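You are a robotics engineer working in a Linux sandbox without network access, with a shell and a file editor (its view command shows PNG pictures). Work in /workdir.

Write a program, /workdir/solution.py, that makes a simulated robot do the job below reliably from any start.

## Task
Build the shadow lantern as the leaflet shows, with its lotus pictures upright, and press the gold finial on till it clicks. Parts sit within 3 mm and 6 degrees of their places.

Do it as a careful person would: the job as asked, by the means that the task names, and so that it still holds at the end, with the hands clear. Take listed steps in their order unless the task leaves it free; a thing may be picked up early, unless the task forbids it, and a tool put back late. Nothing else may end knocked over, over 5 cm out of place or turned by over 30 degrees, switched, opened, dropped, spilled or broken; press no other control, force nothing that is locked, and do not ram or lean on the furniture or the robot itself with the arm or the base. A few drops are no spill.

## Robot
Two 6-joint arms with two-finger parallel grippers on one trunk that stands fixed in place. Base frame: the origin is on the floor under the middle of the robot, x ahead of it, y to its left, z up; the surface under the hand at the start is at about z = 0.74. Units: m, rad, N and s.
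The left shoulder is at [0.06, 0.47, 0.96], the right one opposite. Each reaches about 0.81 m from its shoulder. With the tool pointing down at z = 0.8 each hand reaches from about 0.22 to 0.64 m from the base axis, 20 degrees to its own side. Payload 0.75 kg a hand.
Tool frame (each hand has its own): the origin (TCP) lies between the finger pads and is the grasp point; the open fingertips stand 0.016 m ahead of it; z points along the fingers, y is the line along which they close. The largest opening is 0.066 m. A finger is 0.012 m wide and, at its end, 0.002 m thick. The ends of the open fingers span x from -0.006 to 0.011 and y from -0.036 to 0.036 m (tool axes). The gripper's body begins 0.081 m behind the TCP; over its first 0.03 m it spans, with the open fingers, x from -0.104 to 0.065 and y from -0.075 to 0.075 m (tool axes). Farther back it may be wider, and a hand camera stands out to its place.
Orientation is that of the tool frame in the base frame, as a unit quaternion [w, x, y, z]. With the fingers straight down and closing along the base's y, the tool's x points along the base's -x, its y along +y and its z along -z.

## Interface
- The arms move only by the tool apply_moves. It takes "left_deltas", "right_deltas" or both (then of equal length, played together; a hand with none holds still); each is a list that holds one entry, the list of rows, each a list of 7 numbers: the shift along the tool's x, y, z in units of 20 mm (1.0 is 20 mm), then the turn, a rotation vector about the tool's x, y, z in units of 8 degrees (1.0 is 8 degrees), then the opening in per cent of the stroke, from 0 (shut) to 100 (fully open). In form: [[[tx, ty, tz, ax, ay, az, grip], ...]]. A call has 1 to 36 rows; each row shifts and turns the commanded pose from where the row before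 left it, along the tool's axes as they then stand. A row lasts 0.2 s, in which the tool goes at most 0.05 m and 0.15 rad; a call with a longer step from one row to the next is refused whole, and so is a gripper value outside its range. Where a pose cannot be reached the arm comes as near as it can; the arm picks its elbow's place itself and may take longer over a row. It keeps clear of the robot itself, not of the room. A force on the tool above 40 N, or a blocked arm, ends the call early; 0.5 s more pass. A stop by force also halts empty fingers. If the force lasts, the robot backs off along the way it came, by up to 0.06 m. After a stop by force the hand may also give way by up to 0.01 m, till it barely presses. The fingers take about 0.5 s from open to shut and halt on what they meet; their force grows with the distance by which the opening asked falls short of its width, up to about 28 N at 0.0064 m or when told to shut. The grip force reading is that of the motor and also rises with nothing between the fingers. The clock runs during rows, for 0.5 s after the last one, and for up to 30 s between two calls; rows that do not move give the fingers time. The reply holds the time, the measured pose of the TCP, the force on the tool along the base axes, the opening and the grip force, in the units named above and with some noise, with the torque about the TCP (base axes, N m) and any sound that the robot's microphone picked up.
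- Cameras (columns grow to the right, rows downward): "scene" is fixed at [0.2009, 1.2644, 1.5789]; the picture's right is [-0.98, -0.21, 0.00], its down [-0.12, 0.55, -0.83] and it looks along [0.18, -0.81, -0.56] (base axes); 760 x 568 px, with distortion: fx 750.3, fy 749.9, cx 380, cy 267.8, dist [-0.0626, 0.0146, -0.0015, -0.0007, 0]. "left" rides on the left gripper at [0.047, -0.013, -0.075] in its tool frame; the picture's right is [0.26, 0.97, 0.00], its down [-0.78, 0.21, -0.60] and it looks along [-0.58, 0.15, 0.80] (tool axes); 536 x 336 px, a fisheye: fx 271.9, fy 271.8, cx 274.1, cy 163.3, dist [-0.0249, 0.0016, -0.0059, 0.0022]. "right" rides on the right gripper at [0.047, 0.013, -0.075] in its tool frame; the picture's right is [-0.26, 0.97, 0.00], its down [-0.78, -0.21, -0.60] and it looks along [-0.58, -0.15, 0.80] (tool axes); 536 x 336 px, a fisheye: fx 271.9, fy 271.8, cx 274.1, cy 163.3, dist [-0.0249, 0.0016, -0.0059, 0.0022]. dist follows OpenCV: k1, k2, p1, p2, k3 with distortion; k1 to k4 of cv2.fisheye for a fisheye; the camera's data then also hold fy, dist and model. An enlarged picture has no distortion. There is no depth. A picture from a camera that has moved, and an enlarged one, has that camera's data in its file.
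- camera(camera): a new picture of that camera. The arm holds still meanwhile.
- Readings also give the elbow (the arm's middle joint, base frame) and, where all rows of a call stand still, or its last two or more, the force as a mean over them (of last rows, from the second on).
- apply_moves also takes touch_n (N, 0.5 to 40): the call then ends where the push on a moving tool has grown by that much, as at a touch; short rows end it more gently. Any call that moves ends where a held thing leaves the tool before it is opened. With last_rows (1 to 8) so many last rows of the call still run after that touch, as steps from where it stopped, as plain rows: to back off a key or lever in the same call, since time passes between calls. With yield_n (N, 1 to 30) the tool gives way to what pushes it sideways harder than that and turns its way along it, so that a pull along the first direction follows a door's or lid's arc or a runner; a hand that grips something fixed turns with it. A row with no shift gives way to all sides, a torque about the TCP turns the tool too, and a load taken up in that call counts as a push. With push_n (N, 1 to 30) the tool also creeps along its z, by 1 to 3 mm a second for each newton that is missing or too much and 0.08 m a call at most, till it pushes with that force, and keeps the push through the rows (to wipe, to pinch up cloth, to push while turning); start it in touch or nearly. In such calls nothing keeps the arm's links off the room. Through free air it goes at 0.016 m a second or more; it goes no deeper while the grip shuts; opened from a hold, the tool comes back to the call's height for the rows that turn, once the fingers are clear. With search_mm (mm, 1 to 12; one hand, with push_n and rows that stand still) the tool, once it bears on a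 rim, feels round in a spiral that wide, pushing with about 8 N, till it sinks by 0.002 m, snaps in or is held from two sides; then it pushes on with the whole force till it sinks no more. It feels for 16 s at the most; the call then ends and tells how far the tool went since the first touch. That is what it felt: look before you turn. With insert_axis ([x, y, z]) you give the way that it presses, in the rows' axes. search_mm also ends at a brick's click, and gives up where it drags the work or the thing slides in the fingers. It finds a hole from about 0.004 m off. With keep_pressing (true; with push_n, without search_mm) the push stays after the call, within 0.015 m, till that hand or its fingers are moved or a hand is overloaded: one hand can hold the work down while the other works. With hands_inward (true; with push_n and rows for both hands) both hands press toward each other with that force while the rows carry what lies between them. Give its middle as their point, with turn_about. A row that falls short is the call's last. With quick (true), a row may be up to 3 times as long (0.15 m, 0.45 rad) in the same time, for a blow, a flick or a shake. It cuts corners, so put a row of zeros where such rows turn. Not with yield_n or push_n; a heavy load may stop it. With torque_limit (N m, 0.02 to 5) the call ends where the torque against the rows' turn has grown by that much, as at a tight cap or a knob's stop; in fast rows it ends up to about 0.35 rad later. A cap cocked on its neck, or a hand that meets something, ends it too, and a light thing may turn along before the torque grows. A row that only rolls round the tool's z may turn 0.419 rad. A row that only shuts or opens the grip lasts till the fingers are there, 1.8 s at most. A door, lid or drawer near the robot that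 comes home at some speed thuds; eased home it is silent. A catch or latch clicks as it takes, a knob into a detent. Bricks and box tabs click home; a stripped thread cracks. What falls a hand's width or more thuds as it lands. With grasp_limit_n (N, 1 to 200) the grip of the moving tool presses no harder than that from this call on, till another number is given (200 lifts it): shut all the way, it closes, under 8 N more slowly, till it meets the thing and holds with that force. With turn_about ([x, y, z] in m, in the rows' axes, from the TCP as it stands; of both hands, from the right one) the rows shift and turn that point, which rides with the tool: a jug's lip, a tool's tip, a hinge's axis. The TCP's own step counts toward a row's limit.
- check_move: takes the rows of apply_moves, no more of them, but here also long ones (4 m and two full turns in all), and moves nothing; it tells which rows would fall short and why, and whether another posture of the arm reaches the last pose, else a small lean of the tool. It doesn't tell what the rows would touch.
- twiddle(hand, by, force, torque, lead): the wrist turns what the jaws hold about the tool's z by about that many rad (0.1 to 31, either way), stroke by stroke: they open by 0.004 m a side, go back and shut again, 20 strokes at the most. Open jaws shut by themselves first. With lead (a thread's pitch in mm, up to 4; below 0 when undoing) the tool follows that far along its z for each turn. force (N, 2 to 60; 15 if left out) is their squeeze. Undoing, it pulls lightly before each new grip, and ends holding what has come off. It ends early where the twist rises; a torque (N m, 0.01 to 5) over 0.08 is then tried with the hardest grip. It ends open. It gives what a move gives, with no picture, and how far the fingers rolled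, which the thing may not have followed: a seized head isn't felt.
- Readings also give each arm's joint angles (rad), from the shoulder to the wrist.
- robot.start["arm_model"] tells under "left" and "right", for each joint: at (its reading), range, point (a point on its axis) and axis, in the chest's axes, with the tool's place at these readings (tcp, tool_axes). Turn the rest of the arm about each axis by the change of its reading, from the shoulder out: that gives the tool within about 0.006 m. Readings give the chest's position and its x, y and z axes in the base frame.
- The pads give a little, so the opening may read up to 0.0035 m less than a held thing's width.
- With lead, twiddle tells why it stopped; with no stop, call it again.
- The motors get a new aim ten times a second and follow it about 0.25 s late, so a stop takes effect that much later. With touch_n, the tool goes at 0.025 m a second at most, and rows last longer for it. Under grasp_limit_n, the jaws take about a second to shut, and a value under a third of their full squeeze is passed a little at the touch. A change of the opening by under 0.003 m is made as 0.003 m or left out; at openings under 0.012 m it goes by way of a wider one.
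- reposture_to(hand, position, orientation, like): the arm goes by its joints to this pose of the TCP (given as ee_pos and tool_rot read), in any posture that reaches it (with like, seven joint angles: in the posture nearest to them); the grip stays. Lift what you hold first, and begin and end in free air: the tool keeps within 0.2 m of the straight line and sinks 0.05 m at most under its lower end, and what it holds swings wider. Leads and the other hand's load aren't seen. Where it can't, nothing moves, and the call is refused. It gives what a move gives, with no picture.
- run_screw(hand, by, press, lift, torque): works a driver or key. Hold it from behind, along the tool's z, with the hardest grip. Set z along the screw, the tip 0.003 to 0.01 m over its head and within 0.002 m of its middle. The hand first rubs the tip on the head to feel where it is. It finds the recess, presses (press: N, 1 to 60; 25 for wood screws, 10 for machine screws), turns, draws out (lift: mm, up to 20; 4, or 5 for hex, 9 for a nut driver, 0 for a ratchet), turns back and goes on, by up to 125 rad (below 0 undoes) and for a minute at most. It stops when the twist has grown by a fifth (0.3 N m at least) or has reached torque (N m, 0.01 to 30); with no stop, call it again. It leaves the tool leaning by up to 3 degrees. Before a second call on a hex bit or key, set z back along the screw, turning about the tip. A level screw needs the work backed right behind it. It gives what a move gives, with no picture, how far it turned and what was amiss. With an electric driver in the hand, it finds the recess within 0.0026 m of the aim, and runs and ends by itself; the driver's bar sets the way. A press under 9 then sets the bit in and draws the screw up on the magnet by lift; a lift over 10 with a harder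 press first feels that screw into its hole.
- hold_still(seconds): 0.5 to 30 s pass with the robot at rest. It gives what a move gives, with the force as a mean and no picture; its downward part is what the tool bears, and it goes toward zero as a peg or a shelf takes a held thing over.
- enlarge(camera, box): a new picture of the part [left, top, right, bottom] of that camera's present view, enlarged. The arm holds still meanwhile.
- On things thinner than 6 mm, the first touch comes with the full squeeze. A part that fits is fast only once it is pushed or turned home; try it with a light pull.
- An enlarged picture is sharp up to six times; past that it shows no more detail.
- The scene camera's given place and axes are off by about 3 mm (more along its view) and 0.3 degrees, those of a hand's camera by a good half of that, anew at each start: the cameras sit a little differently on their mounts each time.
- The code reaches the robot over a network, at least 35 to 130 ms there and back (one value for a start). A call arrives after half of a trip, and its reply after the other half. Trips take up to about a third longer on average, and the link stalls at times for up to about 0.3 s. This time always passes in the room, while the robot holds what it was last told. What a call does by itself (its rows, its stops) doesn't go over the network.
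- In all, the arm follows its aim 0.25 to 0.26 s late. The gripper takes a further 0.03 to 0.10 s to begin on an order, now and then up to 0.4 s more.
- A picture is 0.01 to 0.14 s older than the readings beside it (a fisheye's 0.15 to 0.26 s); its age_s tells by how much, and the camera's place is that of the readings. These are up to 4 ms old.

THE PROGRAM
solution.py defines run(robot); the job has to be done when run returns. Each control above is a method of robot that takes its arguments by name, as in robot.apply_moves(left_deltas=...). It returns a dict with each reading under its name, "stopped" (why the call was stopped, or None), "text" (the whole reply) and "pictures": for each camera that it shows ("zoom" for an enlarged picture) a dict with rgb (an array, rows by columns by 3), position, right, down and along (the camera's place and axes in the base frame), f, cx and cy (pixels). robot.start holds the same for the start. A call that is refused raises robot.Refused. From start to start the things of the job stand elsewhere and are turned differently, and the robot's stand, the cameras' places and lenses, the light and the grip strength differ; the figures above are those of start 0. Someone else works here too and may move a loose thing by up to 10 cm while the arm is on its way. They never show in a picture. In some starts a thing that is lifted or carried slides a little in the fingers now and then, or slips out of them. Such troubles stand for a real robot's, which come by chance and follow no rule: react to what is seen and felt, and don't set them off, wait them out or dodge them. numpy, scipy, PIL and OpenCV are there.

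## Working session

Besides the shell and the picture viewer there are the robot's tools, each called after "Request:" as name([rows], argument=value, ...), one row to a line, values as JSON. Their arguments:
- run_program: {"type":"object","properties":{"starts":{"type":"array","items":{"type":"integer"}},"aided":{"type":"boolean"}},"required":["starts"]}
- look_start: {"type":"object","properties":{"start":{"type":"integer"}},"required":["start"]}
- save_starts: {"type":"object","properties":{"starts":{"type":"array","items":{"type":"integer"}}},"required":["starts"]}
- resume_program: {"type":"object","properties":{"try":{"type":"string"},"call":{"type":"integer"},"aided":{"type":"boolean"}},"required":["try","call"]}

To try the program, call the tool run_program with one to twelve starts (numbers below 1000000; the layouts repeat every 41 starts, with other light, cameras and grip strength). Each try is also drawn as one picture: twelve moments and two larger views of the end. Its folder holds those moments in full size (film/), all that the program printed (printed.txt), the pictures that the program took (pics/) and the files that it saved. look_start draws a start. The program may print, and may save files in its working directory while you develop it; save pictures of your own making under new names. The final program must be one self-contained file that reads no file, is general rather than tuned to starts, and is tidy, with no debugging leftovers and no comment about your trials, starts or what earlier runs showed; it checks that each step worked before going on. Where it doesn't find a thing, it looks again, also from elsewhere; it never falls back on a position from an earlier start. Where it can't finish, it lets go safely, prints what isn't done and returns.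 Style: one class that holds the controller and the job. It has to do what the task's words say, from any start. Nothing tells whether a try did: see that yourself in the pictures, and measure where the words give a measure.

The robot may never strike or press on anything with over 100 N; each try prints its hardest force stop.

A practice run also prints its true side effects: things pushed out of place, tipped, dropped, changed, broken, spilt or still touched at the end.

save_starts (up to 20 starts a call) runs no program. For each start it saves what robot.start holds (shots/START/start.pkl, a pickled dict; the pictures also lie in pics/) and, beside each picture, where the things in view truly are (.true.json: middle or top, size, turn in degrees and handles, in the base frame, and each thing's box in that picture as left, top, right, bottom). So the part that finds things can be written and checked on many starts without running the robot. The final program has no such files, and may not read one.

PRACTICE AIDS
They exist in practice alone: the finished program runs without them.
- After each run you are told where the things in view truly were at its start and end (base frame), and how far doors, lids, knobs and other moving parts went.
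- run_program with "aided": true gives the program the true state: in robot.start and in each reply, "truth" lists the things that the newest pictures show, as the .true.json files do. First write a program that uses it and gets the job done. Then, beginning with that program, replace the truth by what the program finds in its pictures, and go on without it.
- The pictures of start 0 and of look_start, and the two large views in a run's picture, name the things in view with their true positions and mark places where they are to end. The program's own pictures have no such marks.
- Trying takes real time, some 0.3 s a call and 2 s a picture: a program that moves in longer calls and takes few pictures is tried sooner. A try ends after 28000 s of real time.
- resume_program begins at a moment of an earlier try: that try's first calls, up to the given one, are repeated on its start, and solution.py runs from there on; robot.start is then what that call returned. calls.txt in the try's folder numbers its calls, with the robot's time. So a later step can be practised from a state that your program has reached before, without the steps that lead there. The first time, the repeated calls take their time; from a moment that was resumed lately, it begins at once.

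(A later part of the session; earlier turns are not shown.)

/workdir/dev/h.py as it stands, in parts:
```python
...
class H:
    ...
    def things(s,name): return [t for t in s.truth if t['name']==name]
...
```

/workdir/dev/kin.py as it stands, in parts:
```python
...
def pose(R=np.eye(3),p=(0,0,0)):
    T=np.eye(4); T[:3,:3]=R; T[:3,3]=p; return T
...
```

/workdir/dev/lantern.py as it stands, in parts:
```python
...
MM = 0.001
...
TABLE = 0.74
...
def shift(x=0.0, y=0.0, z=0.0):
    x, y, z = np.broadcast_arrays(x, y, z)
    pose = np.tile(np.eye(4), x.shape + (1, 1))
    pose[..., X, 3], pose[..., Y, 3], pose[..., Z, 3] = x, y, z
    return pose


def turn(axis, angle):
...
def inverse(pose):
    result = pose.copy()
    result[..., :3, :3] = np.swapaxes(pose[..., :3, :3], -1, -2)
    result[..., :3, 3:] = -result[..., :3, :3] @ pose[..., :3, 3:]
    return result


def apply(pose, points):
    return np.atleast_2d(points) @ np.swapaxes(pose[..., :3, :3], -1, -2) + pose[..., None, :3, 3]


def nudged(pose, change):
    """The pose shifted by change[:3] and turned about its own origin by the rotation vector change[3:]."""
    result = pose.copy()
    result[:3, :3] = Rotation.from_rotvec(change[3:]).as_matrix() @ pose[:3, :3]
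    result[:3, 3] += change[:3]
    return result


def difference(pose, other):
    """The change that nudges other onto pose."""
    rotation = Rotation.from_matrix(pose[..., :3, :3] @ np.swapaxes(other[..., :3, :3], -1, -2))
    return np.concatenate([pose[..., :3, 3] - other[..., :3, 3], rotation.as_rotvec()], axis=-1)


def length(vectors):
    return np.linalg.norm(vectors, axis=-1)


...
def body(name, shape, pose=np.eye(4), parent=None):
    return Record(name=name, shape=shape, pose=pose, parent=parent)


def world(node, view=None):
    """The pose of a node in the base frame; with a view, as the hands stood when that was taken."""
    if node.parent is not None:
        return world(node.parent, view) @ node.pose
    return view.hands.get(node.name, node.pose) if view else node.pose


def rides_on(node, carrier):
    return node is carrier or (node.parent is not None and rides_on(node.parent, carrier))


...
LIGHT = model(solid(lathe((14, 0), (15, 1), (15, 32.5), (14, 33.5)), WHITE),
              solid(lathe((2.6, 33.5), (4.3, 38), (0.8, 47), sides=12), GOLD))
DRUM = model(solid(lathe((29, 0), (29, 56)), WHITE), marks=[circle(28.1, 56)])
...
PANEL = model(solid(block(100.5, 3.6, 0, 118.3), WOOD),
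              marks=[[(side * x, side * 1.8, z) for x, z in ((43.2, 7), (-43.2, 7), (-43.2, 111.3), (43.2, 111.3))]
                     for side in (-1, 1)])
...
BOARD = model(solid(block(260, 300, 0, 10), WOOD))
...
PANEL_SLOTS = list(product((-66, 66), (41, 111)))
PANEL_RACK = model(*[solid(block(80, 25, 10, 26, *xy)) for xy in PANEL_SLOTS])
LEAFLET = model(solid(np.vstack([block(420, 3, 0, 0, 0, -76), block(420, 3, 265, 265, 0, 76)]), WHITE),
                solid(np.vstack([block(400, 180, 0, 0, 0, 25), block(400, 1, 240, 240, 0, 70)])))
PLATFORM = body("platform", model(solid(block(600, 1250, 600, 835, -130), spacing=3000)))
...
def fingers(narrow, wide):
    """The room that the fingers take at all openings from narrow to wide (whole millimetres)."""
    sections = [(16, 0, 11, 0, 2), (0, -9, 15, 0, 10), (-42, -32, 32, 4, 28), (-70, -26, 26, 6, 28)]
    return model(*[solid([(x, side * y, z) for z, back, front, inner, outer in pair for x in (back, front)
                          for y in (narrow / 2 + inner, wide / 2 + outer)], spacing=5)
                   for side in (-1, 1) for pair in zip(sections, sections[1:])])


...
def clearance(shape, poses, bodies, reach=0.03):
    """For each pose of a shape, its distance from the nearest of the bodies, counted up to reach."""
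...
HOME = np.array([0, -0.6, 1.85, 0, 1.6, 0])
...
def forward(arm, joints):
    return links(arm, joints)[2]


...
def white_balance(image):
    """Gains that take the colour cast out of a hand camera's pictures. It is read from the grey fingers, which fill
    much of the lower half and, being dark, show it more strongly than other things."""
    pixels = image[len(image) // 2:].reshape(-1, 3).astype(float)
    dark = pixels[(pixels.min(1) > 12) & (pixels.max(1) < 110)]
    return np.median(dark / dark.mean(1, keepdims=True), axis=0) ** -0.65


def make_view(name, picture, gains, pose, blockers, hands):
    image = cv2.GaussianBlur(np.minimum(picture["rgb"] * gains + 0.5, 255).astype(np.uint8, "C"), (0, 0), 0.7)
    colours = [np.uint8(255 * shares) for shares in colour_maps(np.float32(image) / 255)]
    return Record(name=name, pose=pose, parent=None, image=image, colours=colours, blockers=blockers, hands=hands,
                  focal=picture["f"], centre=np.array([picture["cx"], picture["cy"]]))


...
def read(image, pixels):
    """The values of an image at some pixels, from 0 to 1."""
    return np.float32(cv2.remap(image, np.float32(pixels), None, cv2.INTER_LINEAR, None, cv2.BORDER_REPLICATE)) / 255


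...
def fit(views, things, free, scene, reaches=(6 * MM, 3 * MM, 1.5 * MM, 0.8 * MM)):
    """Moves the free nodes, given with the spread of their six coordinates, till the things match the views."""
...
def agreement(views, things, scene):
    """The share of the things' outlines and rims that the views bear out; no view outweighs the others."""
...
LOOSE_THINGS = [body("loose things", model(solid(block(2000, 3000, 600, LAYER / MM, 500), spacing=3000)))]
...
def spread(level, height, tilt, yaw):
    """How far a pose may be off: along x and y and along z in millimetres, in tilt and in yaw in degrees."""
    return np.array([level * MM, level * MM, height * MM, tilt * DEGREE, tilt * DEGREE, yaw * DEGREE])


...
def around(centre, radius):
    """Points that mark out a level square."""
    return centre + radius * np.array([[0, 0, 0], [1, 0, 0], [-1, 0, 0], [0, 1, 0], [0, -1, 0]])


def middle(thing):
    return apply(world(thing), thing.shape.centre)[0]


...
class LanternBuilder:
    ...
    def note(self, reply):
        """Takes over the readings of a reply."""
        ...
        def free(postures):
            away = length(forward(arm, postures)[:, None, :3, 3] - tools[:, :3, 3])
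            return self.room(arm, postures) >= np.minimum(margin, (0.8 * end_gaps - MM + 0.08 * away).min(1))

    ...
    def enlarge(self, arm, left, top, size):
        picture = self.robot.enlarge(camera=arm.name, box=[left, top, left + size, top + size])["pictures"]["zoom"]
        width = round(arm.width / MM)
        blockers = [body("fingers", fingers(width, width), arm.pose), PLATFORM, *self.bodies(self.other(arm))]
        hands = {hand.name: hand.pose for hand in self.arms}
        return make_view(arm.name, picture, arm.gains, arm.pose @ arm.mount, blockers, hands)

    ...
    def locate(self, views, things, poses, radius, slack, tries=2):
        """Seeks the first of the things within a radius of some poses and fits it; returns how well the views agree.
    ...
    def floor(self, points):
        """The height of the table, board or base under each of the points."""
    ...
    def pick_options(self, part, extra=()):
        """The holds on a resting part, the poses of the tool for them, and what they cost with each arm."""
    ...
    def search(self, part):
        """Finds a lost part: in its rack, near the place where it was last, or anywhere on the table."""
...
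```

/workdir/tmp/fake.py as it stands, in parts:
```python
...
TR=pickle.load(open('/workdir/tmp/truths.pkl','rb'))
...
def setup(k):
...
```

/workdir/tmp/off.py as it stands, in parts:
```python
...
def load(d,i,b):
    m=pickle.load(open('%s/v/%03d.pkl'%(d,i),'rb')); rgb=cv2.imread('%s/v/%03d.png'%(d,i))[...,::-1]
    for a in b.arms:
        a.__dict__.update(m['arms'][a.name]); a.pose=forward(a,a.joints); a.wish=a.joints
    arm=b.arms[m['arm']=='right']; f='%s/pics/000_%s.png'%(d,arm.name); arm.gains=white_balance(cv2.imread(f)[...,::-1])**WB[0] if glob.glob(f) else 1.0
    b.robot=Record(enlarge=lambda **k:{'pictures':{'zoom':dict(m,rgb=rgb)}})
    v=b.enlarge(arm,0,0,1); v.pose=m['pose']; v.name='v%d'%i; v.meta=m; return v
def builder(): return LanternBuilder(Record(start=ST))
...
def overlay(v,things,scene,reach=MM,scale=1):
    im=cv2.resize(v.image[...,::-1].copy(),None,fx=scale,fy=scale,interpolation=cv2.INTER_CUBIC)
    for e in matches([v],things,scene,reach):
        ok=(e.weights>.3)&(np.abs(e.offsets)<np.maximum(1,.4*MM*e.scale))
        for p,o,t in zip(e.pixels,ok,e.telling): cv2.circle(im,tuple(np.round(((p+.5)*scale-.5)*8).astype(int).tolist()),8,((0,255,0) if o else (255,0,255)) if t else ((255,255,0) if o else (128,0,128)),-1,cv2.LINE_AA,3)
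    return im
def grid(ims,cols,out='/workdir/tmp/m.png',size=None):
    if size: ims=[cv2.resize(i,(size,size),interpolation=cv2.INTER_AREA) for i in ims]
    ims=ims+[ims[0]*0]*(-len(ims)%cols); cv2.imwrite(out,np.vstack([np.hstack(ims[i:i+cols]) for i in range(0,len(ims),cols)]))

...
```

```bash
cd /workdir; cat > solution.py <<'E'
import numpy as np, pickle
def run(robot):
    r=robot.camera(camera='scene'); T=r['truth']
    for c in 'left','right':
        T+=[t for t in robot.camera(camera=c)['truth'] if not any(t['name']==u['name'] and np.abs(np.subtract(t['centre'],u['centre'])).max()<.004 for u in T)]
    pickle.dump((T,{k:v for k,v in r.items() if k!='pictures'}),open('state.pkl','wb'))
    for t in T:
        if any(n in t['name'] for n in('base','post','lotus')) and 'board' not in t['name']: print(t['name'][-5:],t['centre'],t['yaw'],t['tilt'],t['size'])
E
```

```text
(no output)
```

Request:
resume_program(try="058_start998", call=485, aided=true)

```text
start 998: the program ran to its end; ended at 1032 s after 3 calls; force stops 0; side effects: den panel3 is still touched; picture: runs/059_start998/film.png
truly, at the start (base frame, m): lantern base middle [0.408, 0.057, 0.799], turned -88.0 degrees; lantern post middle [0.444, 0.391, 0.827], turned -93.0 degrees; lantern post middle [0.441, 0.331, 0.827], turned -93.0 degrees; lantern post middle [0.438, 0.271, 0.827], turned -93.0 degrees; lantern post middle [0.436, 0.211, 0.827], turned -93.0 degrees; lantern roof middle [0.294, 0.446, 0.776], turned -41.0 degrees; lotus panel middle [0.394, -0.173, 0.809], turned -96.0 degrees; lotus panel middle [0.379, -0.304, 0.809], turned -96.0 degrees; lotus panel middle [0.464, -0.18, 0.809], turned -96.0 degrees; lotus panel middle [0.449, -0.312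, 0.809], turned -96.0 degrees; battery tea light middle [0.221, 0.026, 0.764], turned -30.0 degrees; battery tea light middle [0.223, -0.37, 0.764], turned -20.0 degrees; shadow drum middle [0.22, -0.141, 0.778], turned -25.0 degrees; lantern finial middle [0.202, -0.055, 0.751], turned -149.0 degrees; lantern post board middle [0.335, 0.306, 0.753], turned -93.0 degrees; shadow lantern leaflet middle [0.651, 0.017, 0.873], turned -94.0 degrees
truly, at the end (base frame, m): lantern base middle [0.41, 0.057, 0.799], turned -88.0 degrees; lantern post middle [0.466, 0.003, 0.826], turned -88.0 degrees; lantern post middle [0.357, -0.001, 0.825], turned -178.0 degrees; lantern post middle [0.463, 0.113, 0.825], turned -88.0 degrees; lantern post middle [0.354, 0.11, 0.825], turned -178.0 degrees; lantern roof middle [0.294, 0.446, 0.776], turned -41.0 degrees; lotus panel middle [0.394, -0.173, 0.809], turned -96.0 degrees; lotus panel middle [0.411, 0.001, 0.827], turned 2.0 degrees; lotus panel middle [0.464, -0.18, 0.809], turned -96.0 degrees; lotus panel middle [0.465, 0.058, 0.933], turned -89.0 degrees; battery tea light middle [0.409, 0.084, 0.772], turned 57.0 degrees; battery tea light middle [0.41, 0.029, 0.772], turned -64.0 degrees; shadow drum middle [0.41, 0.057, 0.834], turned -138.0 degrees; lantern finial middle [0.261, 0.303, 0.761], turned 121.0 degrees; shadow lantern leaflet middle [0.651, 0.017, 0.873], turned -94.0 degrees; lantern panel board middle [0.344, -0.233, 0.753], turned -96.0 degrees
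 base [0.41, 0.057, 0.799] -88.0 0 [0.156, 0.156, 0.118]
 post [0.466, 0.003, 0.826] -88.0 1 [0.016, 0.016, 0.155]
 post [0.357, -0.001, 0.825] -178.0 0 [0.016, 0.016, 0.155]
 post [0.463, 0.113, 0.825] -88.0 0 [0.016, 0.016, 0.155]
 post [0.354, 0.11, 0.825] -178.0 0 [0.016, 0.016, 0.155]
panel [0.394, -0.173, 0.809] -96.0 2 [0.101, 0.004, 0.118]
panel [0.411, 0.001, 0.827] 2.0 0 [0.101, 0.004, 0.118]
panel [0.464, -0.18, 0.809] -96.0 2 [0.101, 0.004, 0.118]
panel [0.465, 0.058, 0.933] -89.0 1 [0.101, 0.004, 0.118]
```

Request:
resume_program(try="058_start998", call=498, aided=true)

```text
start 998: the program ran to its end; ended at 1051 s after 3 calls; force stops 0; side effects: none; picture: runs/060_start998/film.png
truly, at the start (base frame, m): lantern base middle [0.408, 0.057, 0.799], turned -88.0 degrees; lantern post middle [0.444, 0.391, 0.827], turned -93.0 degrees; lantern post middle [0.441, 0.331, 0.827], turned -93.0 degrees; lantern post middle [0.438, 0.271, 0.827], turned -93.0 degrees; lantern post middle [0.436, 0.211, 0.827], turned -93.0 degrees; lantern roof middle [0.294, 0.446, 0.776], turned -41.0 degrees; lotus panel middle [0.394, -0.173, 0.809], turned -96.0 degrees; lotus panel middle [0.379, -0.304, 0.809], turned -96.0 degrees; lotus panel middle [0.464, -0.18, 0.809], turned -96.0 degrees; lotus panel middle [0.449, -0.312, 0.809], turned -96.0 degrees; battery tea light middle [0.221, 0.026, 0.764], turned -30.0 degrees; battery tea light middle [0.223, -0.37, 0.764], turned -20.0 degrees; shadow drum middle [0.22, -0.141, 0.778], turned -25.0 degrees; lantern finial middle [0.202, -0.055, 0.751], turned -149.0 degrees; lantern post board middle [0.335, 0.306, 0.753], turned -93.0 degrees; shadow lantern leaflet middle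 [0.651, 0.017, 0.873], turned -94.0 degrees
truly, at the end (base frame, m): lantern base middle [0.41, 0.057, 0.799], turned -88.0 degrees; lantern post middle [0.467, 0.0, 0.826], turned -88.0 degrees; lantern post middle [0.357, -0.002, 0.826], turned -178.0 degrees; lantern post middle [0.463, 0.117, 0.826], turned -88.0 degrees; lantern post middle [0.354, 0.11, 0.825], turned -178.0 degrees; lantern roof middle [0.294, 0.446, 0.776], turned -41.0 degrees; lotus panel middle [0.394, -0.173, 0.809], turned -96.0 degrees; lotus panel middle [0.411, -0.001, 0.827], turned 1.0 degrees; lotus panel middle [0.464, -0.18, 0.809], turned -96.0 degrees; lotus panel middle [0.465, 0.062, 0.842], turned -88.0 degrees; battery tea light middle [0.409, 0.084, 0.772], turned 57.0 degrees; battery tea light middle [0.41, 0.029, 0.772], turned -64.0 degrees; shadow drum middle [0.41, 0.057, 0.834], turned -138.0 degrees; lantern finial middle [0.261, 0.303, 0.761], turned 121.0 degrees; lantern panel board middle [0.344, -0.233, 0.753], turned -96.0 degrees; shadow lantern leaflet middle [0.651, 0.017, 0.873], turned -94.0 degrees
 base [0.41, 0.057, 0.799] -88.0 0 [0.156, 0.156, 0.118]
 post [0.467, 0.0, 0.826] -88.0 3 [0.016, 0.016, 0.155]
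 post [0.357, -0.002, 0.826] -178.0 1 [0.016, 0.016, 0.155]
 post [0.463, 0.117, 0.826] -88.0 3 [0.016, 0.016, 0.155]
 post [0.354, 0.11, 0.825] -178.0 0 [0.016, 0.016, 0.155]
panel [0.394, -0.173, 0.809] -96.0 2 [0.101, 0.004, 0.118]
panel [0.411, -0.001, 0.827] 1.0 2 [0.101, 0.004, 0.118]
panel [0.464, -0.18, 0.809] -96.0 2 [0.101, 0.004, 0.118]
panel [0.465, 0.062, 0.842] -88.0 1 [0.101, 0.004, 0.118]
```

```bash
cd /workdir; cp backup/057/solution.py solution.py
```

```text
(no output)
```

```bash
cd /workdir; cmp solution.py backup/057/solution.py && echo restored
python3 - <<'E'
import ast
s=open('dev/lantern.py').read(); t=ast.parse(s)
for n in ast.walk(t):
    if isinstance(n,ast.FunctionDef) and n.name in('enlarge','locate','fit','agreement','examine','leaning','spread'):
        print('\n'.join(s.split('\n')[n.lineno-1:n.end_lineno]))
E
grep -n "make_seat(" dev/lantern.py
```

```text
restored
def fit(views, things, free, scene, reaches=(6 * MM, 3 * MM, 1.5 * MM, 0.8 * MM)):
    """Moves the free nodes, given with the spread of their six coordinates, till the things match the views."""
    nodes = [node for node, _ in free]
    starts = np.array([node.pose for node in nodes])
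    prior = np.concatenate([spread for _, spread in free]) ** -2.0
    for reach in reaches:
        found = matches(views, things, scene, reach)
        for round_ in range(5):
            normal = np.diag(prior)
            pull = prior * difference(starts, np.array([node.pose for node in nodes])).ravel()
            for edges in found:
                view, points = edges.view, apply(world(edges.thing, edges.view), edges.local)
                pixels, depths = project(view, points)
                misses = ((edges.pixels - pixels) * edges.normals).sum(1) + edges.offsets
                outward = (edges.normals * (pixels - view.centre)).sum(1)
                slopes = np.column_stack([view.focal * edges.normals, -outward]) / depths[:, None]
                slopes = slopes @ view.pose[:3, :3].T
                jacobian = np.zeros((len(points), len(prior)))
                for k, node in enumerate(nodes):
                    sign = int(rides_on(edges.thing, node)) - int(view is node)
                    if sign:
                        axes = np.eye(3) if node.parent is None else world(node.parent)[:3, :3]
                        levers = np.cross(points - world(node)[:3, 3], slopes)
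                        jacobian[:, 6 * k:6 * k + 6] = sign * np.hstack([slopes @ axes, levers @ axes])
                noise = max(0.6, 0.15 * MM * edges.scale.mean(), edges.reach / 3 * 0.7 ** round_)
                weights = 0.3 * edges.weights / (noise + misses ** 2 / noise) ** 2
                normal = normal + jacobian.T @ (jacobian * weights[:, None])
                pull = pull + jacobian.T @ (weights * misses)
            for node, change in zip(nodes, np.linalg.solve(normal, pull).reshape(-1, 6)):
                node.pose = nudged(node.pose, change)
def agreement(views, things, scene):
    """The share of the things' outlines and rims that the views bear out; no view outweighs the others."""
    counts = np.zeros((len(views), 3))
    for count, view in zip(counts, views):
        for edges in matches([view], things, scene, MM):
            close = np.abs(edges.offsets) < np.maximum(1, 0.4 * MM * edges.scale)
            count += (ramp(edges.weights, 0.2, 0.5) * close)[edges.telling].sum(), edges.telling.sum(), edges.expected
    hits, total, expected = 60 / np.maximum(counts[:, 1], 60) @ counts
    return hits / max(total, 0.3 * expected, 20)
def spread(level, height, tilt, yaw):
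    """How far a pose may be off: along x and y and along z in millimetres, in tilt and in yaw in degrees."""
    return np.array([level * MM, level * MM, height * MM, tilt * DEGREE, tilt * DEGREE, yaw * DEGREE])
def leaning(pose):
    """A pose, and others that lean a little to each side."""
    return [nudged(pose, [0, 0, 0, x * DEGREE, y * DEGREE, 0]) for x, y in ((0, 0), (2, 0), (-2, 0), (0, 2), (0, -2))]
    def enlarge(self, arm, left, top, size):
        picture = self.robot.enlarge(camera=arm.name, box=[left, top, left + size, top + size])["pictures"]["zoom"]
        width = round(arm.width / MM)
        blockers = [body("fingers", fingers(width, width), arm.pose), PLATFORM, *self.bodies(self.other(arm))]
        hands = {hand.name: hand.pose for hand in self.arms}
        return make_view(arm.name, picture, arm.gains, arm.pose @ arm.mount, blockers, hands)
    def locate(self, views, things, poses, radius, slack, tries=2):
        """Seeks the first of the things within a radius of some poses and fits it; returns how well the views agree.
        A held thing is sought in the plane of the pads, any other on the level and at the heights of its slack."""
        step = max(radius / 10, 1.5 * MM)
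        shifts = disc(radius, step)
        if things[0].parent in self.arms:
            shifts = shifts[:, [X, Z, Y]]
        else:
            levels = int(slack[Z] / (2 * step))
            shifts = np.vstack([shifts + [0, 0, 2 * step * level] for level in range(-levels, levels + 1)])
        scene = self.things + [thing for thing in things if thing not in self.things]
        found, results = seek(views, things, scene, poses, shifts, max(step, 2.5 * MM)), []
        starts = [(poses[0], 1.5 * MM, 0.1)] + [(pose, 2.5 * step + MM, 0) for pose in found[:tries]]
        for things[0].pose, reach, bonus in starts:
            copies = [Record(**vars(view)) for view in views]
            free = [(things[0], slack)] + [(view, spread(0.7, 0.7, 0.15, 0.15)) for view in copies if len(views) > 1]
            fit(copies, things, free, scene, np.geomspace(reach, 0.8 * MM, 5))
            results.append((agreement(copies, things, scene), bonus, things[0].pose))
        score, _, things[0].pose = max(results, key=lambda result: result[0] + result[1])
        return score
    def examine(self, part, poses, radius):
        """Looks closely at the place where a resting part should be, from more sides if in doubt, and fits it;
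        tells whether it is there."""
        part.pose, views = poses[0], []
        arm = self.nearest(middle(part))
        self.park(self.other(arm))
        for enough in 0.65, 0.56:
            focus, frame = (outline(part) + middle(part)) / 2, outline(part, radius + 0.005)
            views += self.look_round(arm, focus, frame, 0.15 + part.shape.radius, (10, 55), 2, [part])
            score = self.locate(views, [part], poses, radius, spread(8, 10, 10, 10), 8)
            if score > enough:
                if turn_over_if_wrong(views, part, self.things):
                    self.locate(views, [part], [part.pose], 0.003, spread(3, 3, 3, 3))
                return True
            part.pose = poses[0]
            if score < 0.25:
                break
        return False
771:def make_seat(name, parent, x, y, z, yaw, mouth):
823:        self.seats = [*[make_seat("tea light", self.base, x, 0, 7.5, 0, 20) for x in (-27, 27)],
824:                      make_seat("drum", self.base, 0, 0, 66, 0, 52),
825:                      *[make_seat("post", self.base, x, y, 7.5, 0, 20) for x, y in CORNERS],
826:                      *[make_seat("panel", self.base, 0, y, 27.3, 0, 135) for y in (-55, 55)],
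827:                      *[make_seat("panel", self.base, x, 0, 27.3, 90, 135) for x in (-55, 55)],
828:                      make_seat("roof", self.base, 0, 0, 147.5, 0, 15),
829:                      make_seat("finial", self.base, 0, 0, 191.5, 0, 9)]
```

```bash
cd /workdir/tmp; cat > d20.py <<'E'
from off import *
import json
d='/workdir/runs/058_start998'
T,r=pickle.load(open('/workdir/runs/060_start998/state.pkl','rb'))
b=builder(); b.note(r)
b.base.pose=shift(.41,.057,TABLE)@turn(Z,np.radians(-88)); b.things=[b.base]
used=[]
def seat_it(seat):
    p=[p for p in b.parts if p.kind is seat.kind and p not in used][0]; used.append(p); p.pose,p.parent=seat.pose,seat.parent; b.things.append(p); seat.part=p; return p
for s in b.seats[:7]: seat_it(s)
ps={(int(round(world(s)[0,3]*100)),int(round(world(s)[1,3]*100))):s for s in b.seats if s.name=='panel'}; print(list(ps))
seat_it(ps[41,0]); seat=[s for k,s in ps.items() if k[0]>=46][0]; part=seat_it(seat)
def view(i):
    m=json.load(open(d+'/pics/%03d_zoom.json'%i)); rgb=cv2.imread(d+'/pics/%03d_zoom.png'%i)[...,::-1]
    arm=min(b.arms,key=lambda a:length(a.pose[:3,3]-m['position'])); arm.gains=white_balance(cv2.imread(d+'/pics/000_%s.png'%arm.name)[...,::-1])
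    b.robot=Record(enlarge=lambda **k:{'pictures':{'zoom':dict(m,rgb=rgb)}})
    v=b.enlarge(arm,0,0,1); v.name='v%d'%i; return v
V=[view(548),view(549)]
others=[t for t in b.things if t is not part and t.shape is not PANEL and t.shape is not LIGHT]
rng=np.random.default_rng(0)
for v in V:
    best=(0,None); p0=v.pose
    for k in range(150):
        v.pose=nudged(p0,rng.normal(0,1,6)*spread(6,6,2.5,2.5))
        fit([v],others,[(v,spread(10,10,4,4))],b.things,(20*MM,12*MM,8*MM,5*MM,3*MM,1.5*MM,.8*MM)); s=agreement([v],others,b.things)
        if s>best[0]: best=(s,v.pose)
        if s>.72: break
    v.pose=best[1]; print(v.name,round(best[0],2),k,difference(v.pose,p0)*1e3)
pickle.dump([v.pose for v in V],open('d20.pkl','wb'))
ims=[]
fit(V,[b.base],[(v,spread(1.5,1.5,.3,.3)) for v in V],b.things)
for z in 0,5,10,15,24:
    part.pose=shift(z=z*MM)@seat.pose
    s=b.locate(V,[part],[part.pose],.002,spread(1.5,2.5,2,2),0); print(z,round(s,2),difference(part.pose,seat.pose)*1e3)
    if z in(0,15): ims+=[overlay(v,[part],b.things) for v in V]
grid(ims,4,size=480)
E
time OMP_NUM_THREADS=1 python3 d20.py
```

```text
Traceback (most recent call last):
  File "/workdir/tmp/d20.py", line 5, in <module>
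    b=builder(); b.note(r)
                 ~~~~~~^^^
  File "/workdir/dev/lantern.py", line 840, in note
    arm.reading = make_pose(reply[arm.name + "_ee_pos"], reply[arm.name + "_tool_rot"])
                            ~~~~~^^^^^^^^^^^^^^^^^^^^^^
KeyError: 'left_ee_pos'

real	0m0.581s
user	0m0.412s
sys	0m0.067s
```

View /workdir/tmp/m.png

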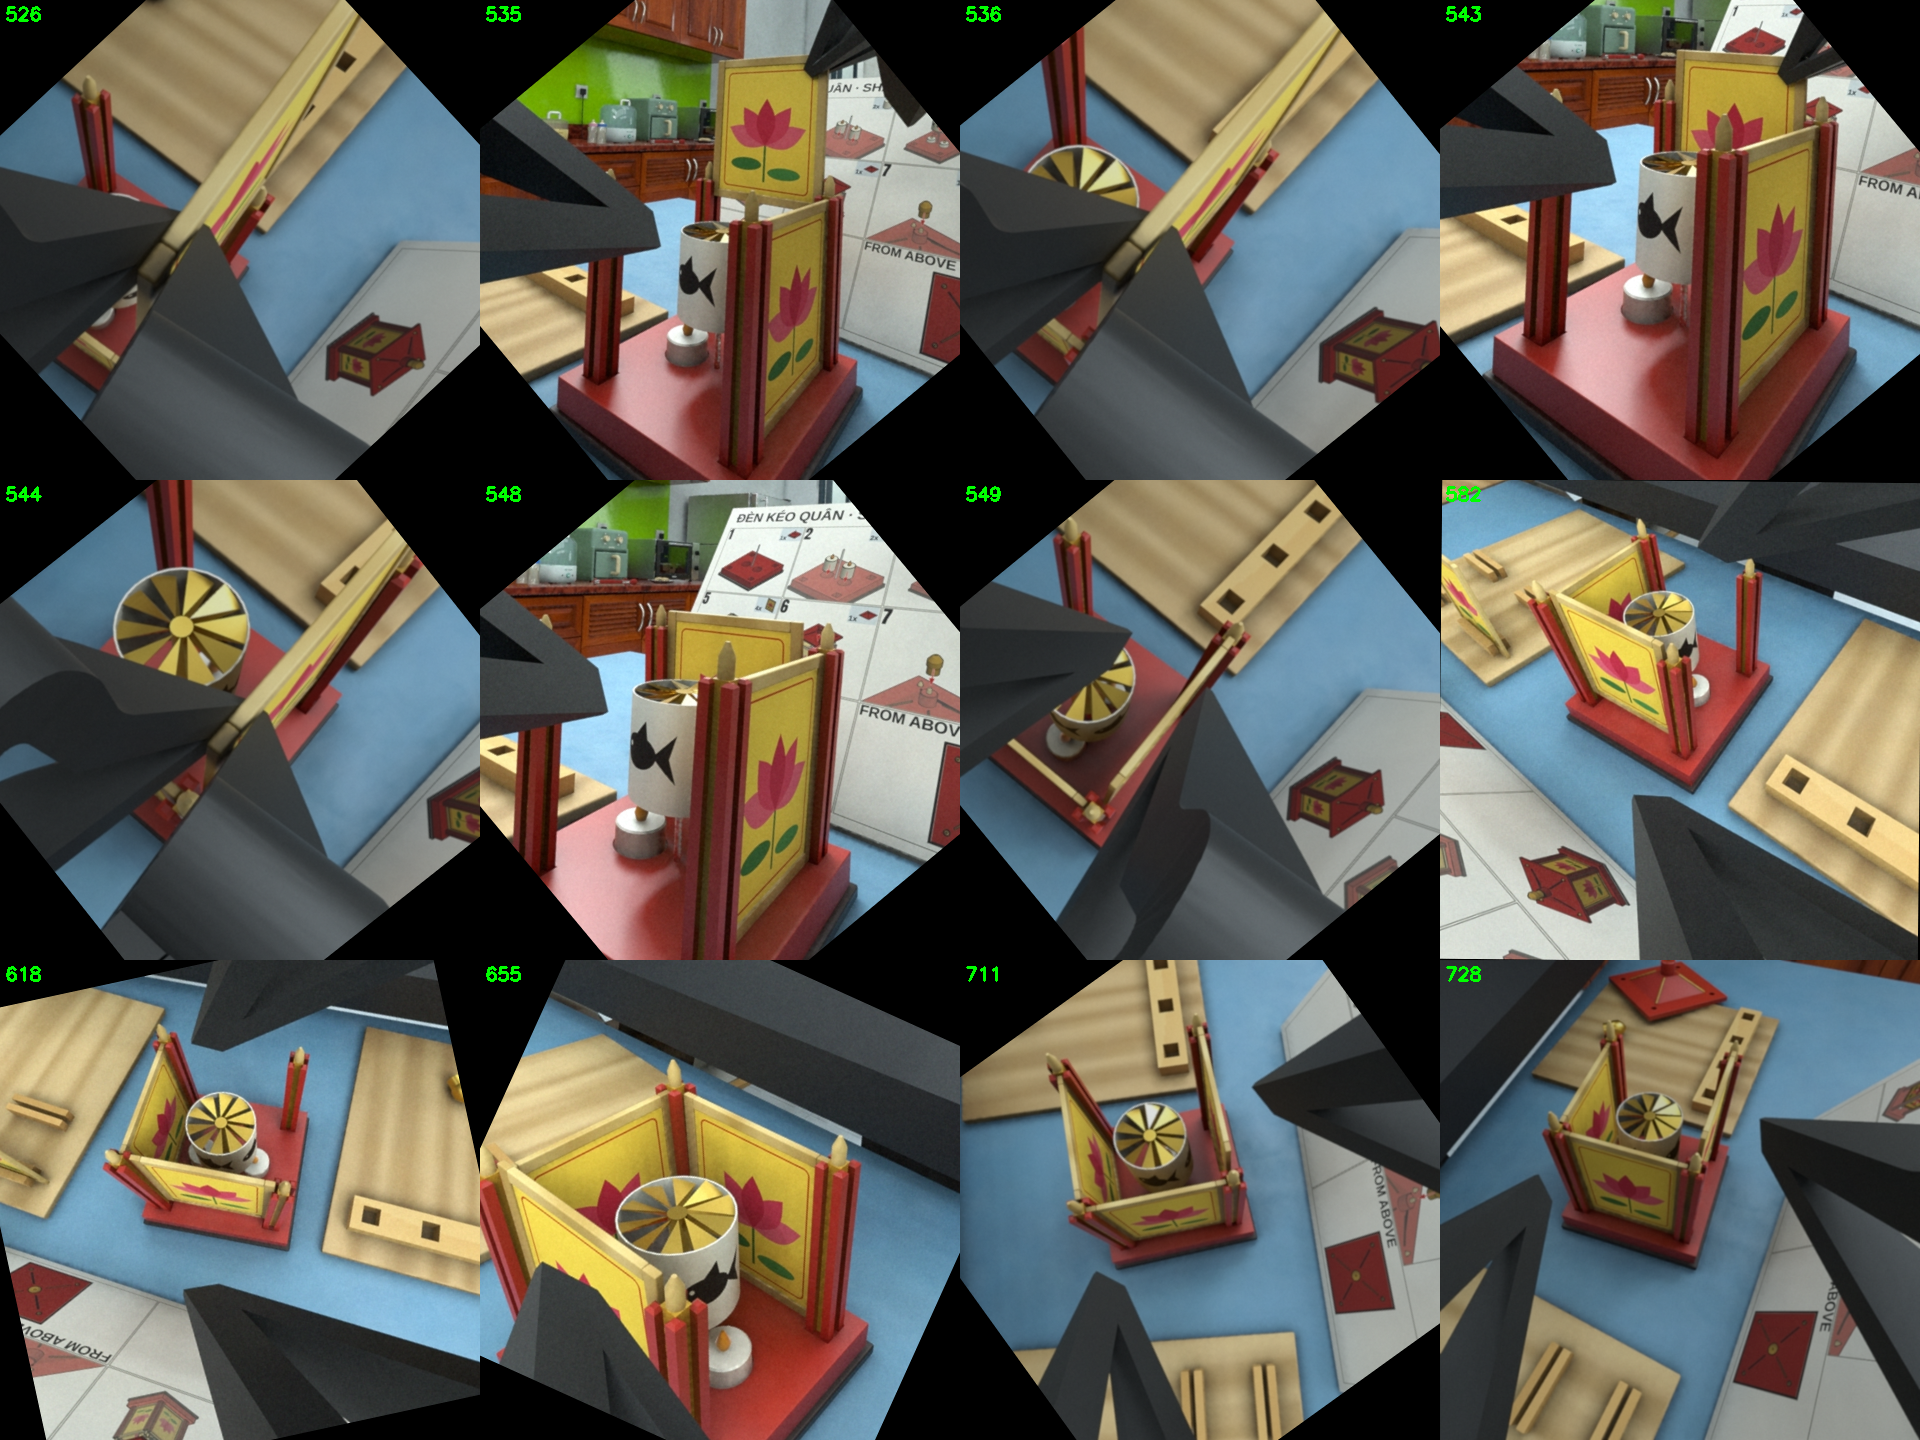

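```bash
cd /workdir/tmp; python3 - <<'E'
s=open('d20.py').read()
s=s.replace("b=builder(); b.note(r)","b=builder()")
a=s.index("    arm=min(b.arms"); e=s.index("V=[view")
s=s[:a]+"""    arm=b.arms[i==549]; gains=white_balance(cv2.imread(d+'/pics/000_%s.png'%arm.name)[...,::-1])
    P=np.eye(4); P[:3]=np.column_stack([m['right'],m['down'],m['along'],m['position']])
    box=json.load(open(d+'/pics/%03d_zoom.json'%i))
    v=make_view(arm.name,dict(m,rgb=rgb),gains,P,[body('fingers',fingers(20 if i==549 else 66,20 if i==549 else 66),P@inverse(arm.mount))],{}); v.name='v%d'%i; return v
"""+s[e:]
open('d20.py','w').write(s)
E
rm -f m.png; time OMP_NUM_THREADS=1 python3 d20.py
```

```text
[(36, 6), (46, 6), (41, 11), (41, 0)]
v548 0.59 149 [ -4.7   5.4   4.3 -67.3 -16.    5.4]
v549 0.52 149 [ 4.5 -5.6 -0.2  6.5 37.6 16.9]
0 0.63 [ 0.  -0.1 -0.2  4.  -4.7 -3.7]
5 0.72 [ 0.1 -0.   5.1  1.8 -4.3 -3.7]
10 0.73 [  0.5  -0.   10.   -1.2 -23.5  -2.9]
15 0.61 [-0.   0.1 14.9 -1.   3.8 -4.8]
24 0.56 [ 0.2  0.  23.6 -7.2 -2.7 -4.5]
real	0m45.497s
user	0m45.386s
sys	0m0.092s
```

```bash
cd /workdir/tmp; python3 - <<'E'
import cv2,glob
fs=sorted(glob.glob('/workdir/runs/058_start1002/film/*.png')); print([f.split('/')[-1] for f in fs])
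import numpy as np
ims=[cv2.resize(cv2.imread(f)[110:330,230:500],None,fx=1.6,fy=1.6,interpolation=cv2.INTER_CUBIC) for f in (fs[0],fs[5],fs[-1])]
cv2.imwrite('m.png',np.hstack(ims))
E
grep -n "^PALM\b" -B1 -A8 ../dev/lantern.py | cut -d- -f2-; grep -n "^BOARD\|^PANEL_RACK\|^PANEL_SLOTS\|^LIGHT =" -A1 ../dev/lantern.py | cut -c1-130
cat > d21.py <<'E'
from fake import *
def scene(stretch=.03,side=0,at=(.571,-.088),gone=()):
    b=builder(); b.things=[b.base]; b.keep_out=LOOSE_THINGS; b.base.pose=shift(.453,.118,TABLE)@turn(Z,np.radians(-74))
    x=body('panel board',BOARD,shift(.427,-.16,TABLE)@turn(Z,np.radians(-86))); x.found=x.pose; x.pose=x.pose@shift(side,-stretch); b.things+=[x,body('panel rack',PANEL_RACK,parent=x)]
    for k,(p,s) in enumerate(zip([p for p in b.parts if p.shape is PANEL],PANEL_SLOTS)):
        p.pose,p.parent=shift(*np.array([*s,10])*MM),x
        if k not in gone: b.things.append(p)
    b.things.append(body('leaflet',LEAFLET,shift(.708,.118,TABLE)@turn(Z,-np.pi/2)))
    p=b.parts[0]; p.pose=shift(*at,TABLE); b.things.append(p)
    for a in b.arms: a.joints=a.wish=a.aim=HOME; a.pose=forward(a,HOME); a.width=.066
    b.attempts=[]
    return b,p
if __name__=='__main__':
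    for st,sd in (.03,0),(.038,0),(.045,0),(.03,.03),(.03,-.03),(0,.045):
        b,p=scene(st,sd); o=b.pick_options(p); print(st,sd,o.costs.min((1,2)))
    print([(middle(t)*1e3).round().tolist() for t in b.things if t.shape is PANEL])
    for g in range(4):
        b,p=scene(gone=(g,)); print('gone',g,b.pick_options(p).costs.min((1,2)))
E
OMP_NUM_THREADS=1 python3 d21.py
```

```text
['00_0s.png', '01_29s.png', '02_78s.png', '03_111s.png', '04_148s.png', '05_200s.png', '06_281s.png', '07_360s.png', '08_458s.png', '09_571s.png', '10_795s.png', '11_886s.png']
FOREARM = model(solid(block(80, 90, -40, 320), spacing=20))
108, -70, -6), spacing=8), solid(block(56, 60, -200, -108, -8), spacing=12),
        solid(block(75, 42, -136, -90, -75.5), spacing=10), solid(block(39, 50, -92, -78, 45.5), spacing=10)]


@lru_cache(maxsize=None)
def fingers(narrow, wide):
    """The room that the fingers take at all openings from narrow to wide (whole millimetres)."""
    sections = [(16, 0, 11, 0, 2), (0, -9, 15, 0, 10), (-42, -32, 32, 4, 28), (-70, -26, 26, 6, 28)]
    return model(*[solid([(x, side * y, z) for z, back, front, inner, outer in pair for x in (back, front)
172:LIGHT = model(solid(lathe((14, 0), (15, 1), (15, 32.5), (14, 33.5)), WHITE),
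173-              solid(lathe((2.6, 33.5), (4.3, 38), (0.8, 47), sides=12), GOLD))
--
188:BOARD = model(solid(block(260, 300, 0, 10), WOOD))
189-POST_SLOTS = list(product((-90, -30, 30, 90), [105]))
--
191:PANEL_SLOTS = list(product((-66, 66), (41, 111)))
192:PANEL_RACK = model(*[solid(block(80, 25, 10, 26, *xy)) for xy in PANEL_SLOTS])
193-LEAFLET = model(solid(np.vstack([block(420, 3, 0, 0, 0, -76), block(420, 3, 265, 265, 0, 76)]), WHITE),
0.03 0 [inf inf]
0.038 0 [inf inf]
0.045 0 [inf 3.3]
0.03 0.03 [inf inf]
0.03 -0.03 [inf inf]
0 0.045 [inf inf]
[[466.0, -136.0, 809.0], [536.0, -131.0, 809.0], [476.0, -268.0, 809.0], [545.0, -263.0, 809.0]]
gone 0 [inf inf]
gone 1 [inf 0.4]
gone 2 [inf inf]
gone 3 [inf inf]
```

View /workdir/tmp/m.png

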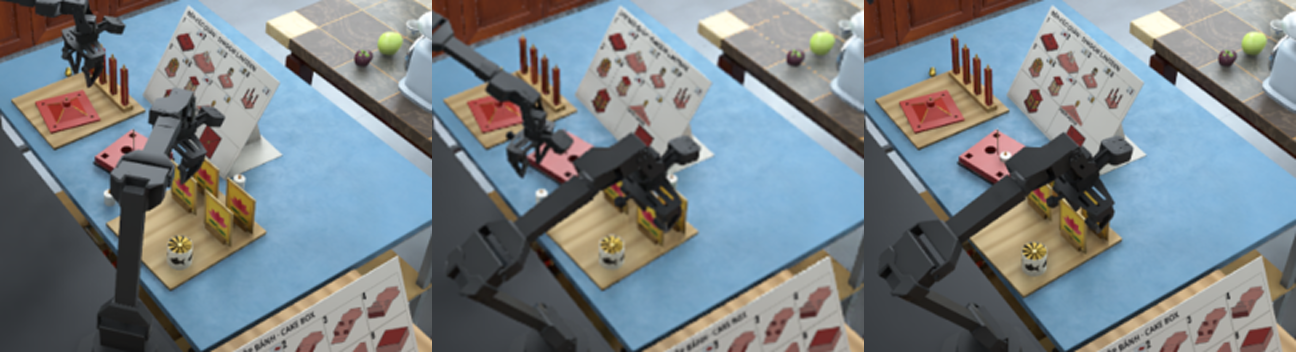

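```bash
cd /workdir/tmp; cat > mc5.py <<'E'
from fake import *
from multiprocessing import Pool
def job(k):
    rng=np.random.default_rng(k); b=setup(k); b.attempts=[]; out=[]
    boards=[t for t in b.things if t.shape is BOARD]
    if len(boards)<2: return out
    board=[t for t in boards if t.name=='panel board'][0]
    for part in [p for p in b.parts if p.shape in(LIGHT,DRUM)]:
        p0=part.pose; n=0
        for _ in range(60):
            a,r=rng.uniform(0,7),rng.uniform(.04,.1); part.pose=shift(r*np.cos(a),r*np.sin(a))@p0
            ring=around(middle(part),.03)
            if np.ptp(np.append(b.floor(ring),b.floor((middle(part)-[r*np.cos(a),r*np.sin(a),0])[None])))>0: continue
            if middle(part)[0]<min(apply(x.pose,BOARD.corners)[:,0].min() for x in boards)+.01: continue
            if clearance(part.shape,part.pose[None],[t for t in b.things if t is not part and t.shape is not BOARD],.05)[0]<.012: continue
            c=[b.pick_options(part).costs.min()]; free=[]
            on=b.floor(middle(part)[None])[0]>TABLE
            if c[0]>4 and not on:
                others=[t for t in b.things if not rides_on(t,board) and t is not part and not(t in b.parts and b.floor(middle(t)[None])[0]>TABLE)]+[PLATFORM]
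                for s in .032,.045,.06,.08:
                    board.pose=board.found@shift(y=-s); c.append(b.pick_options(part).costs.min()); g=clearance(BOARD,np.array([board.found,board.pose]),others,.015); free.append(bool(g[1]>g[0]-3*MM))
                board.pose=board.found
            out.append((k,part.name[:4],on,(middle(part)[:2]*1e3).round().tolist(),np.round(c,1).tolist(),free)); n+=1
            if n==8: break
        part.pose=p0
    return out
R=sum(Pool(2).map(job,list(TR),1),[]); pickle.dump(R,open('mc5.pkl','wb'))
bad=[r for r in R if not np.isfinite(r[4][0])]
print(len(R),'infeasible as it stands',len(bad))
for n in 1,2,3,4: print(n,'left, ignoring room:',sum(not np.isfinite(r[4][:n+1]).any() for r in bad),' with room:',sum(not any(np.isfinite(c) and f for c,f in zip(r[4][1:n+1],r[5])) for r in bad))
from collections import Counter
print(Counter((r[1],bool(r[2])) for r in bad))
for r in [r for r in bad if not any(np.isfinite(c) and f for c,f in zip(r[4][1:],r[5]))][:28]: print(r[0],r[1],int(r[2]),r[3],r[4][1:],[int(f) for f in r[5]])
E
time OMP_NUM_THREADS=1 timeout 570 python3 mc5.py
```

```text
multiprocessing.pool.RemoteTraceback: 
"""
Traceback (most recent call last):
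  File "/workdir/tmp/mc5.py", line 8, in job
    for part in [p for p in b.parts if p.shape in(LIGHT,DRUM)]:
                                       ^^^^^^^^^^^^^^^^^^^^^^
ValueError: operands could not be broadcast together with shapes (74,4) (26,4) 
"""

The above exception was the direct cause of the following exception:

Traceback (most recent call last):
  File "/workdir/tmp/mc5.py", line 27, in <module>
    R=sum(Pool(2).map(job,list(TR),1),[]); pickle.dump(R,open('mc5.pkl','wb'))
          ~~~~~~~~~~~^^^^^^^^^^^^^^^^
ValueError: operands could not be broadcast together with shapes (74,4) (26,4) 

real	0m0.926s
user	0m1.117s
sys	0m0.154s
```

```bash
cd /workdir/tmp; sed -i 's/if p.shape in(LIGHT,DRUM)/if p.shape is LIGHT or p.shape is DRUM/' mc5.py; time OMP_NUM_THREADS=1 timeout 570 python3 mc5.py
```

```text
548 infeasible as it stands 13
1 left, ignoring room: 6  with room: 6
2 left, ignoring room: 6  with room: 6
3 left, ignoring room: 3  with room: 3
4 left, ignoring room: 3  with room: 3
Counter({('tea ', False): 11, ('drum', False): 2})
2 drum 0 [766.0, -219.0] [inf, inf, inf, inf] [1, 1, 0, 0]
2 drum 0 [761.0, -223.0] [inf, inf, inf, inf] [1, 1, 0, 0]
9 tea  0 [605.0, -12.0] [inf, inf, inf, inf] [1, 1, 1, 1]
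real	0m30.498s
user	0m58.131s
sys	0m0.872s
```

```bash
cd /workdir; python3 - <<'E'
import glob,re,numpy as np
q=[];t=[]
for f in sorted(glob.glob('runs/0[45]*/log.txt')):
    L=open(f).read().split('\n')
    for i,l in enumerate(L):
        if ' check_seat panel' in l:
            sc=[]
            for k in range(i-1,max(i-40,0),-1):
                m=re.search(r'locate \[([v\d,]*)\] \[panel \d\] -> ([\d.e-]+)',L[k])
                if m: sc.append((m[1].count('v'),float(m[2])))
                if 'release' in L[k] or 'check_seat' in L[k]: break
            if sc: (t if len(sc)>1 else q).append((sc[0],'True' in l,f[5:18],re.findall(r'TRUEREL\[(.*?)\]',l)))
print(len(q),'quick',np.percentile([x[0][1] for x in q],[0,10,50,90]).round(2)); print(len(t),'thorough',np.percentile([x[0][1] for x in t],[0,2,10,50,90]).round(2))
for x in sorted(t,key=lambda x:x[0][1])[:8]: print(x)
E
python3 - <<'E'
import ast
s=open('/workdir/dev/lantern.py').read(); t=ast.parse(s)
for n in ast.walk(t):
    if isinstance(n,ast.FunctionDef) and n.name in('look_round','body'):
        print('\n'.join(s.split('\n')[n.lineno-1:n.end_lineno]))
E
```

```text
79 quick [0.7  0.79 0.93 0.98]
8 thorough [0.68 0.68 0.68 0.82 0.89]
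((3, 0.677), True, '040_start22/l', ['-55.3   0.5  87. '])
((3, 0.682), True, '041_start37/l', [])
((3, 0.757), True, '040_start8/lo', [' 0.3 56.3 87. '])
((3, 0.814), True, '040_start22/l', [' 0.2 54.3 87. '])
((3, 0.816), True, '056_start937/', ['-54.1   0.2  87. '])
((3, 0.835), True, '040_start26/l', [' 0. 55. 87.'])
((3, 0.873), True, '041_start36/l', [])
((3, 0.917), True, '041_start38/l', [])
def body(name, shape, pose=np.eye(4), parent=None):
    return Record(name=name, shape=shape, pose=pose, parent=parent)
    def look_round(self, arm, focus, frame, distance, slopes, count, ignored, facing=None):
        """Pictures of the frame points from different sides, taken where the focus points are in plain view and
        a plane with the normal facing is not seen edge on."""
        views, earlier = [], []

        def merit(cameras, postures):
            slants = 1 if facing is None else np.abs(directions(cameras[:, :3, 3], focus.mean(0))[:, 0] @ facing)
            return novelty(arm, focus.mean(0), earlier, cameras, postures) + 2 * ramp(slants, 0.15, 0.6)

        for _ in range(count):
            if self.vantage(arm, focus, distance, slopes, merit, ignored):
                earlier.append(arm.joints)
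                views.append(self.snap(arm, frame))
        return views
```

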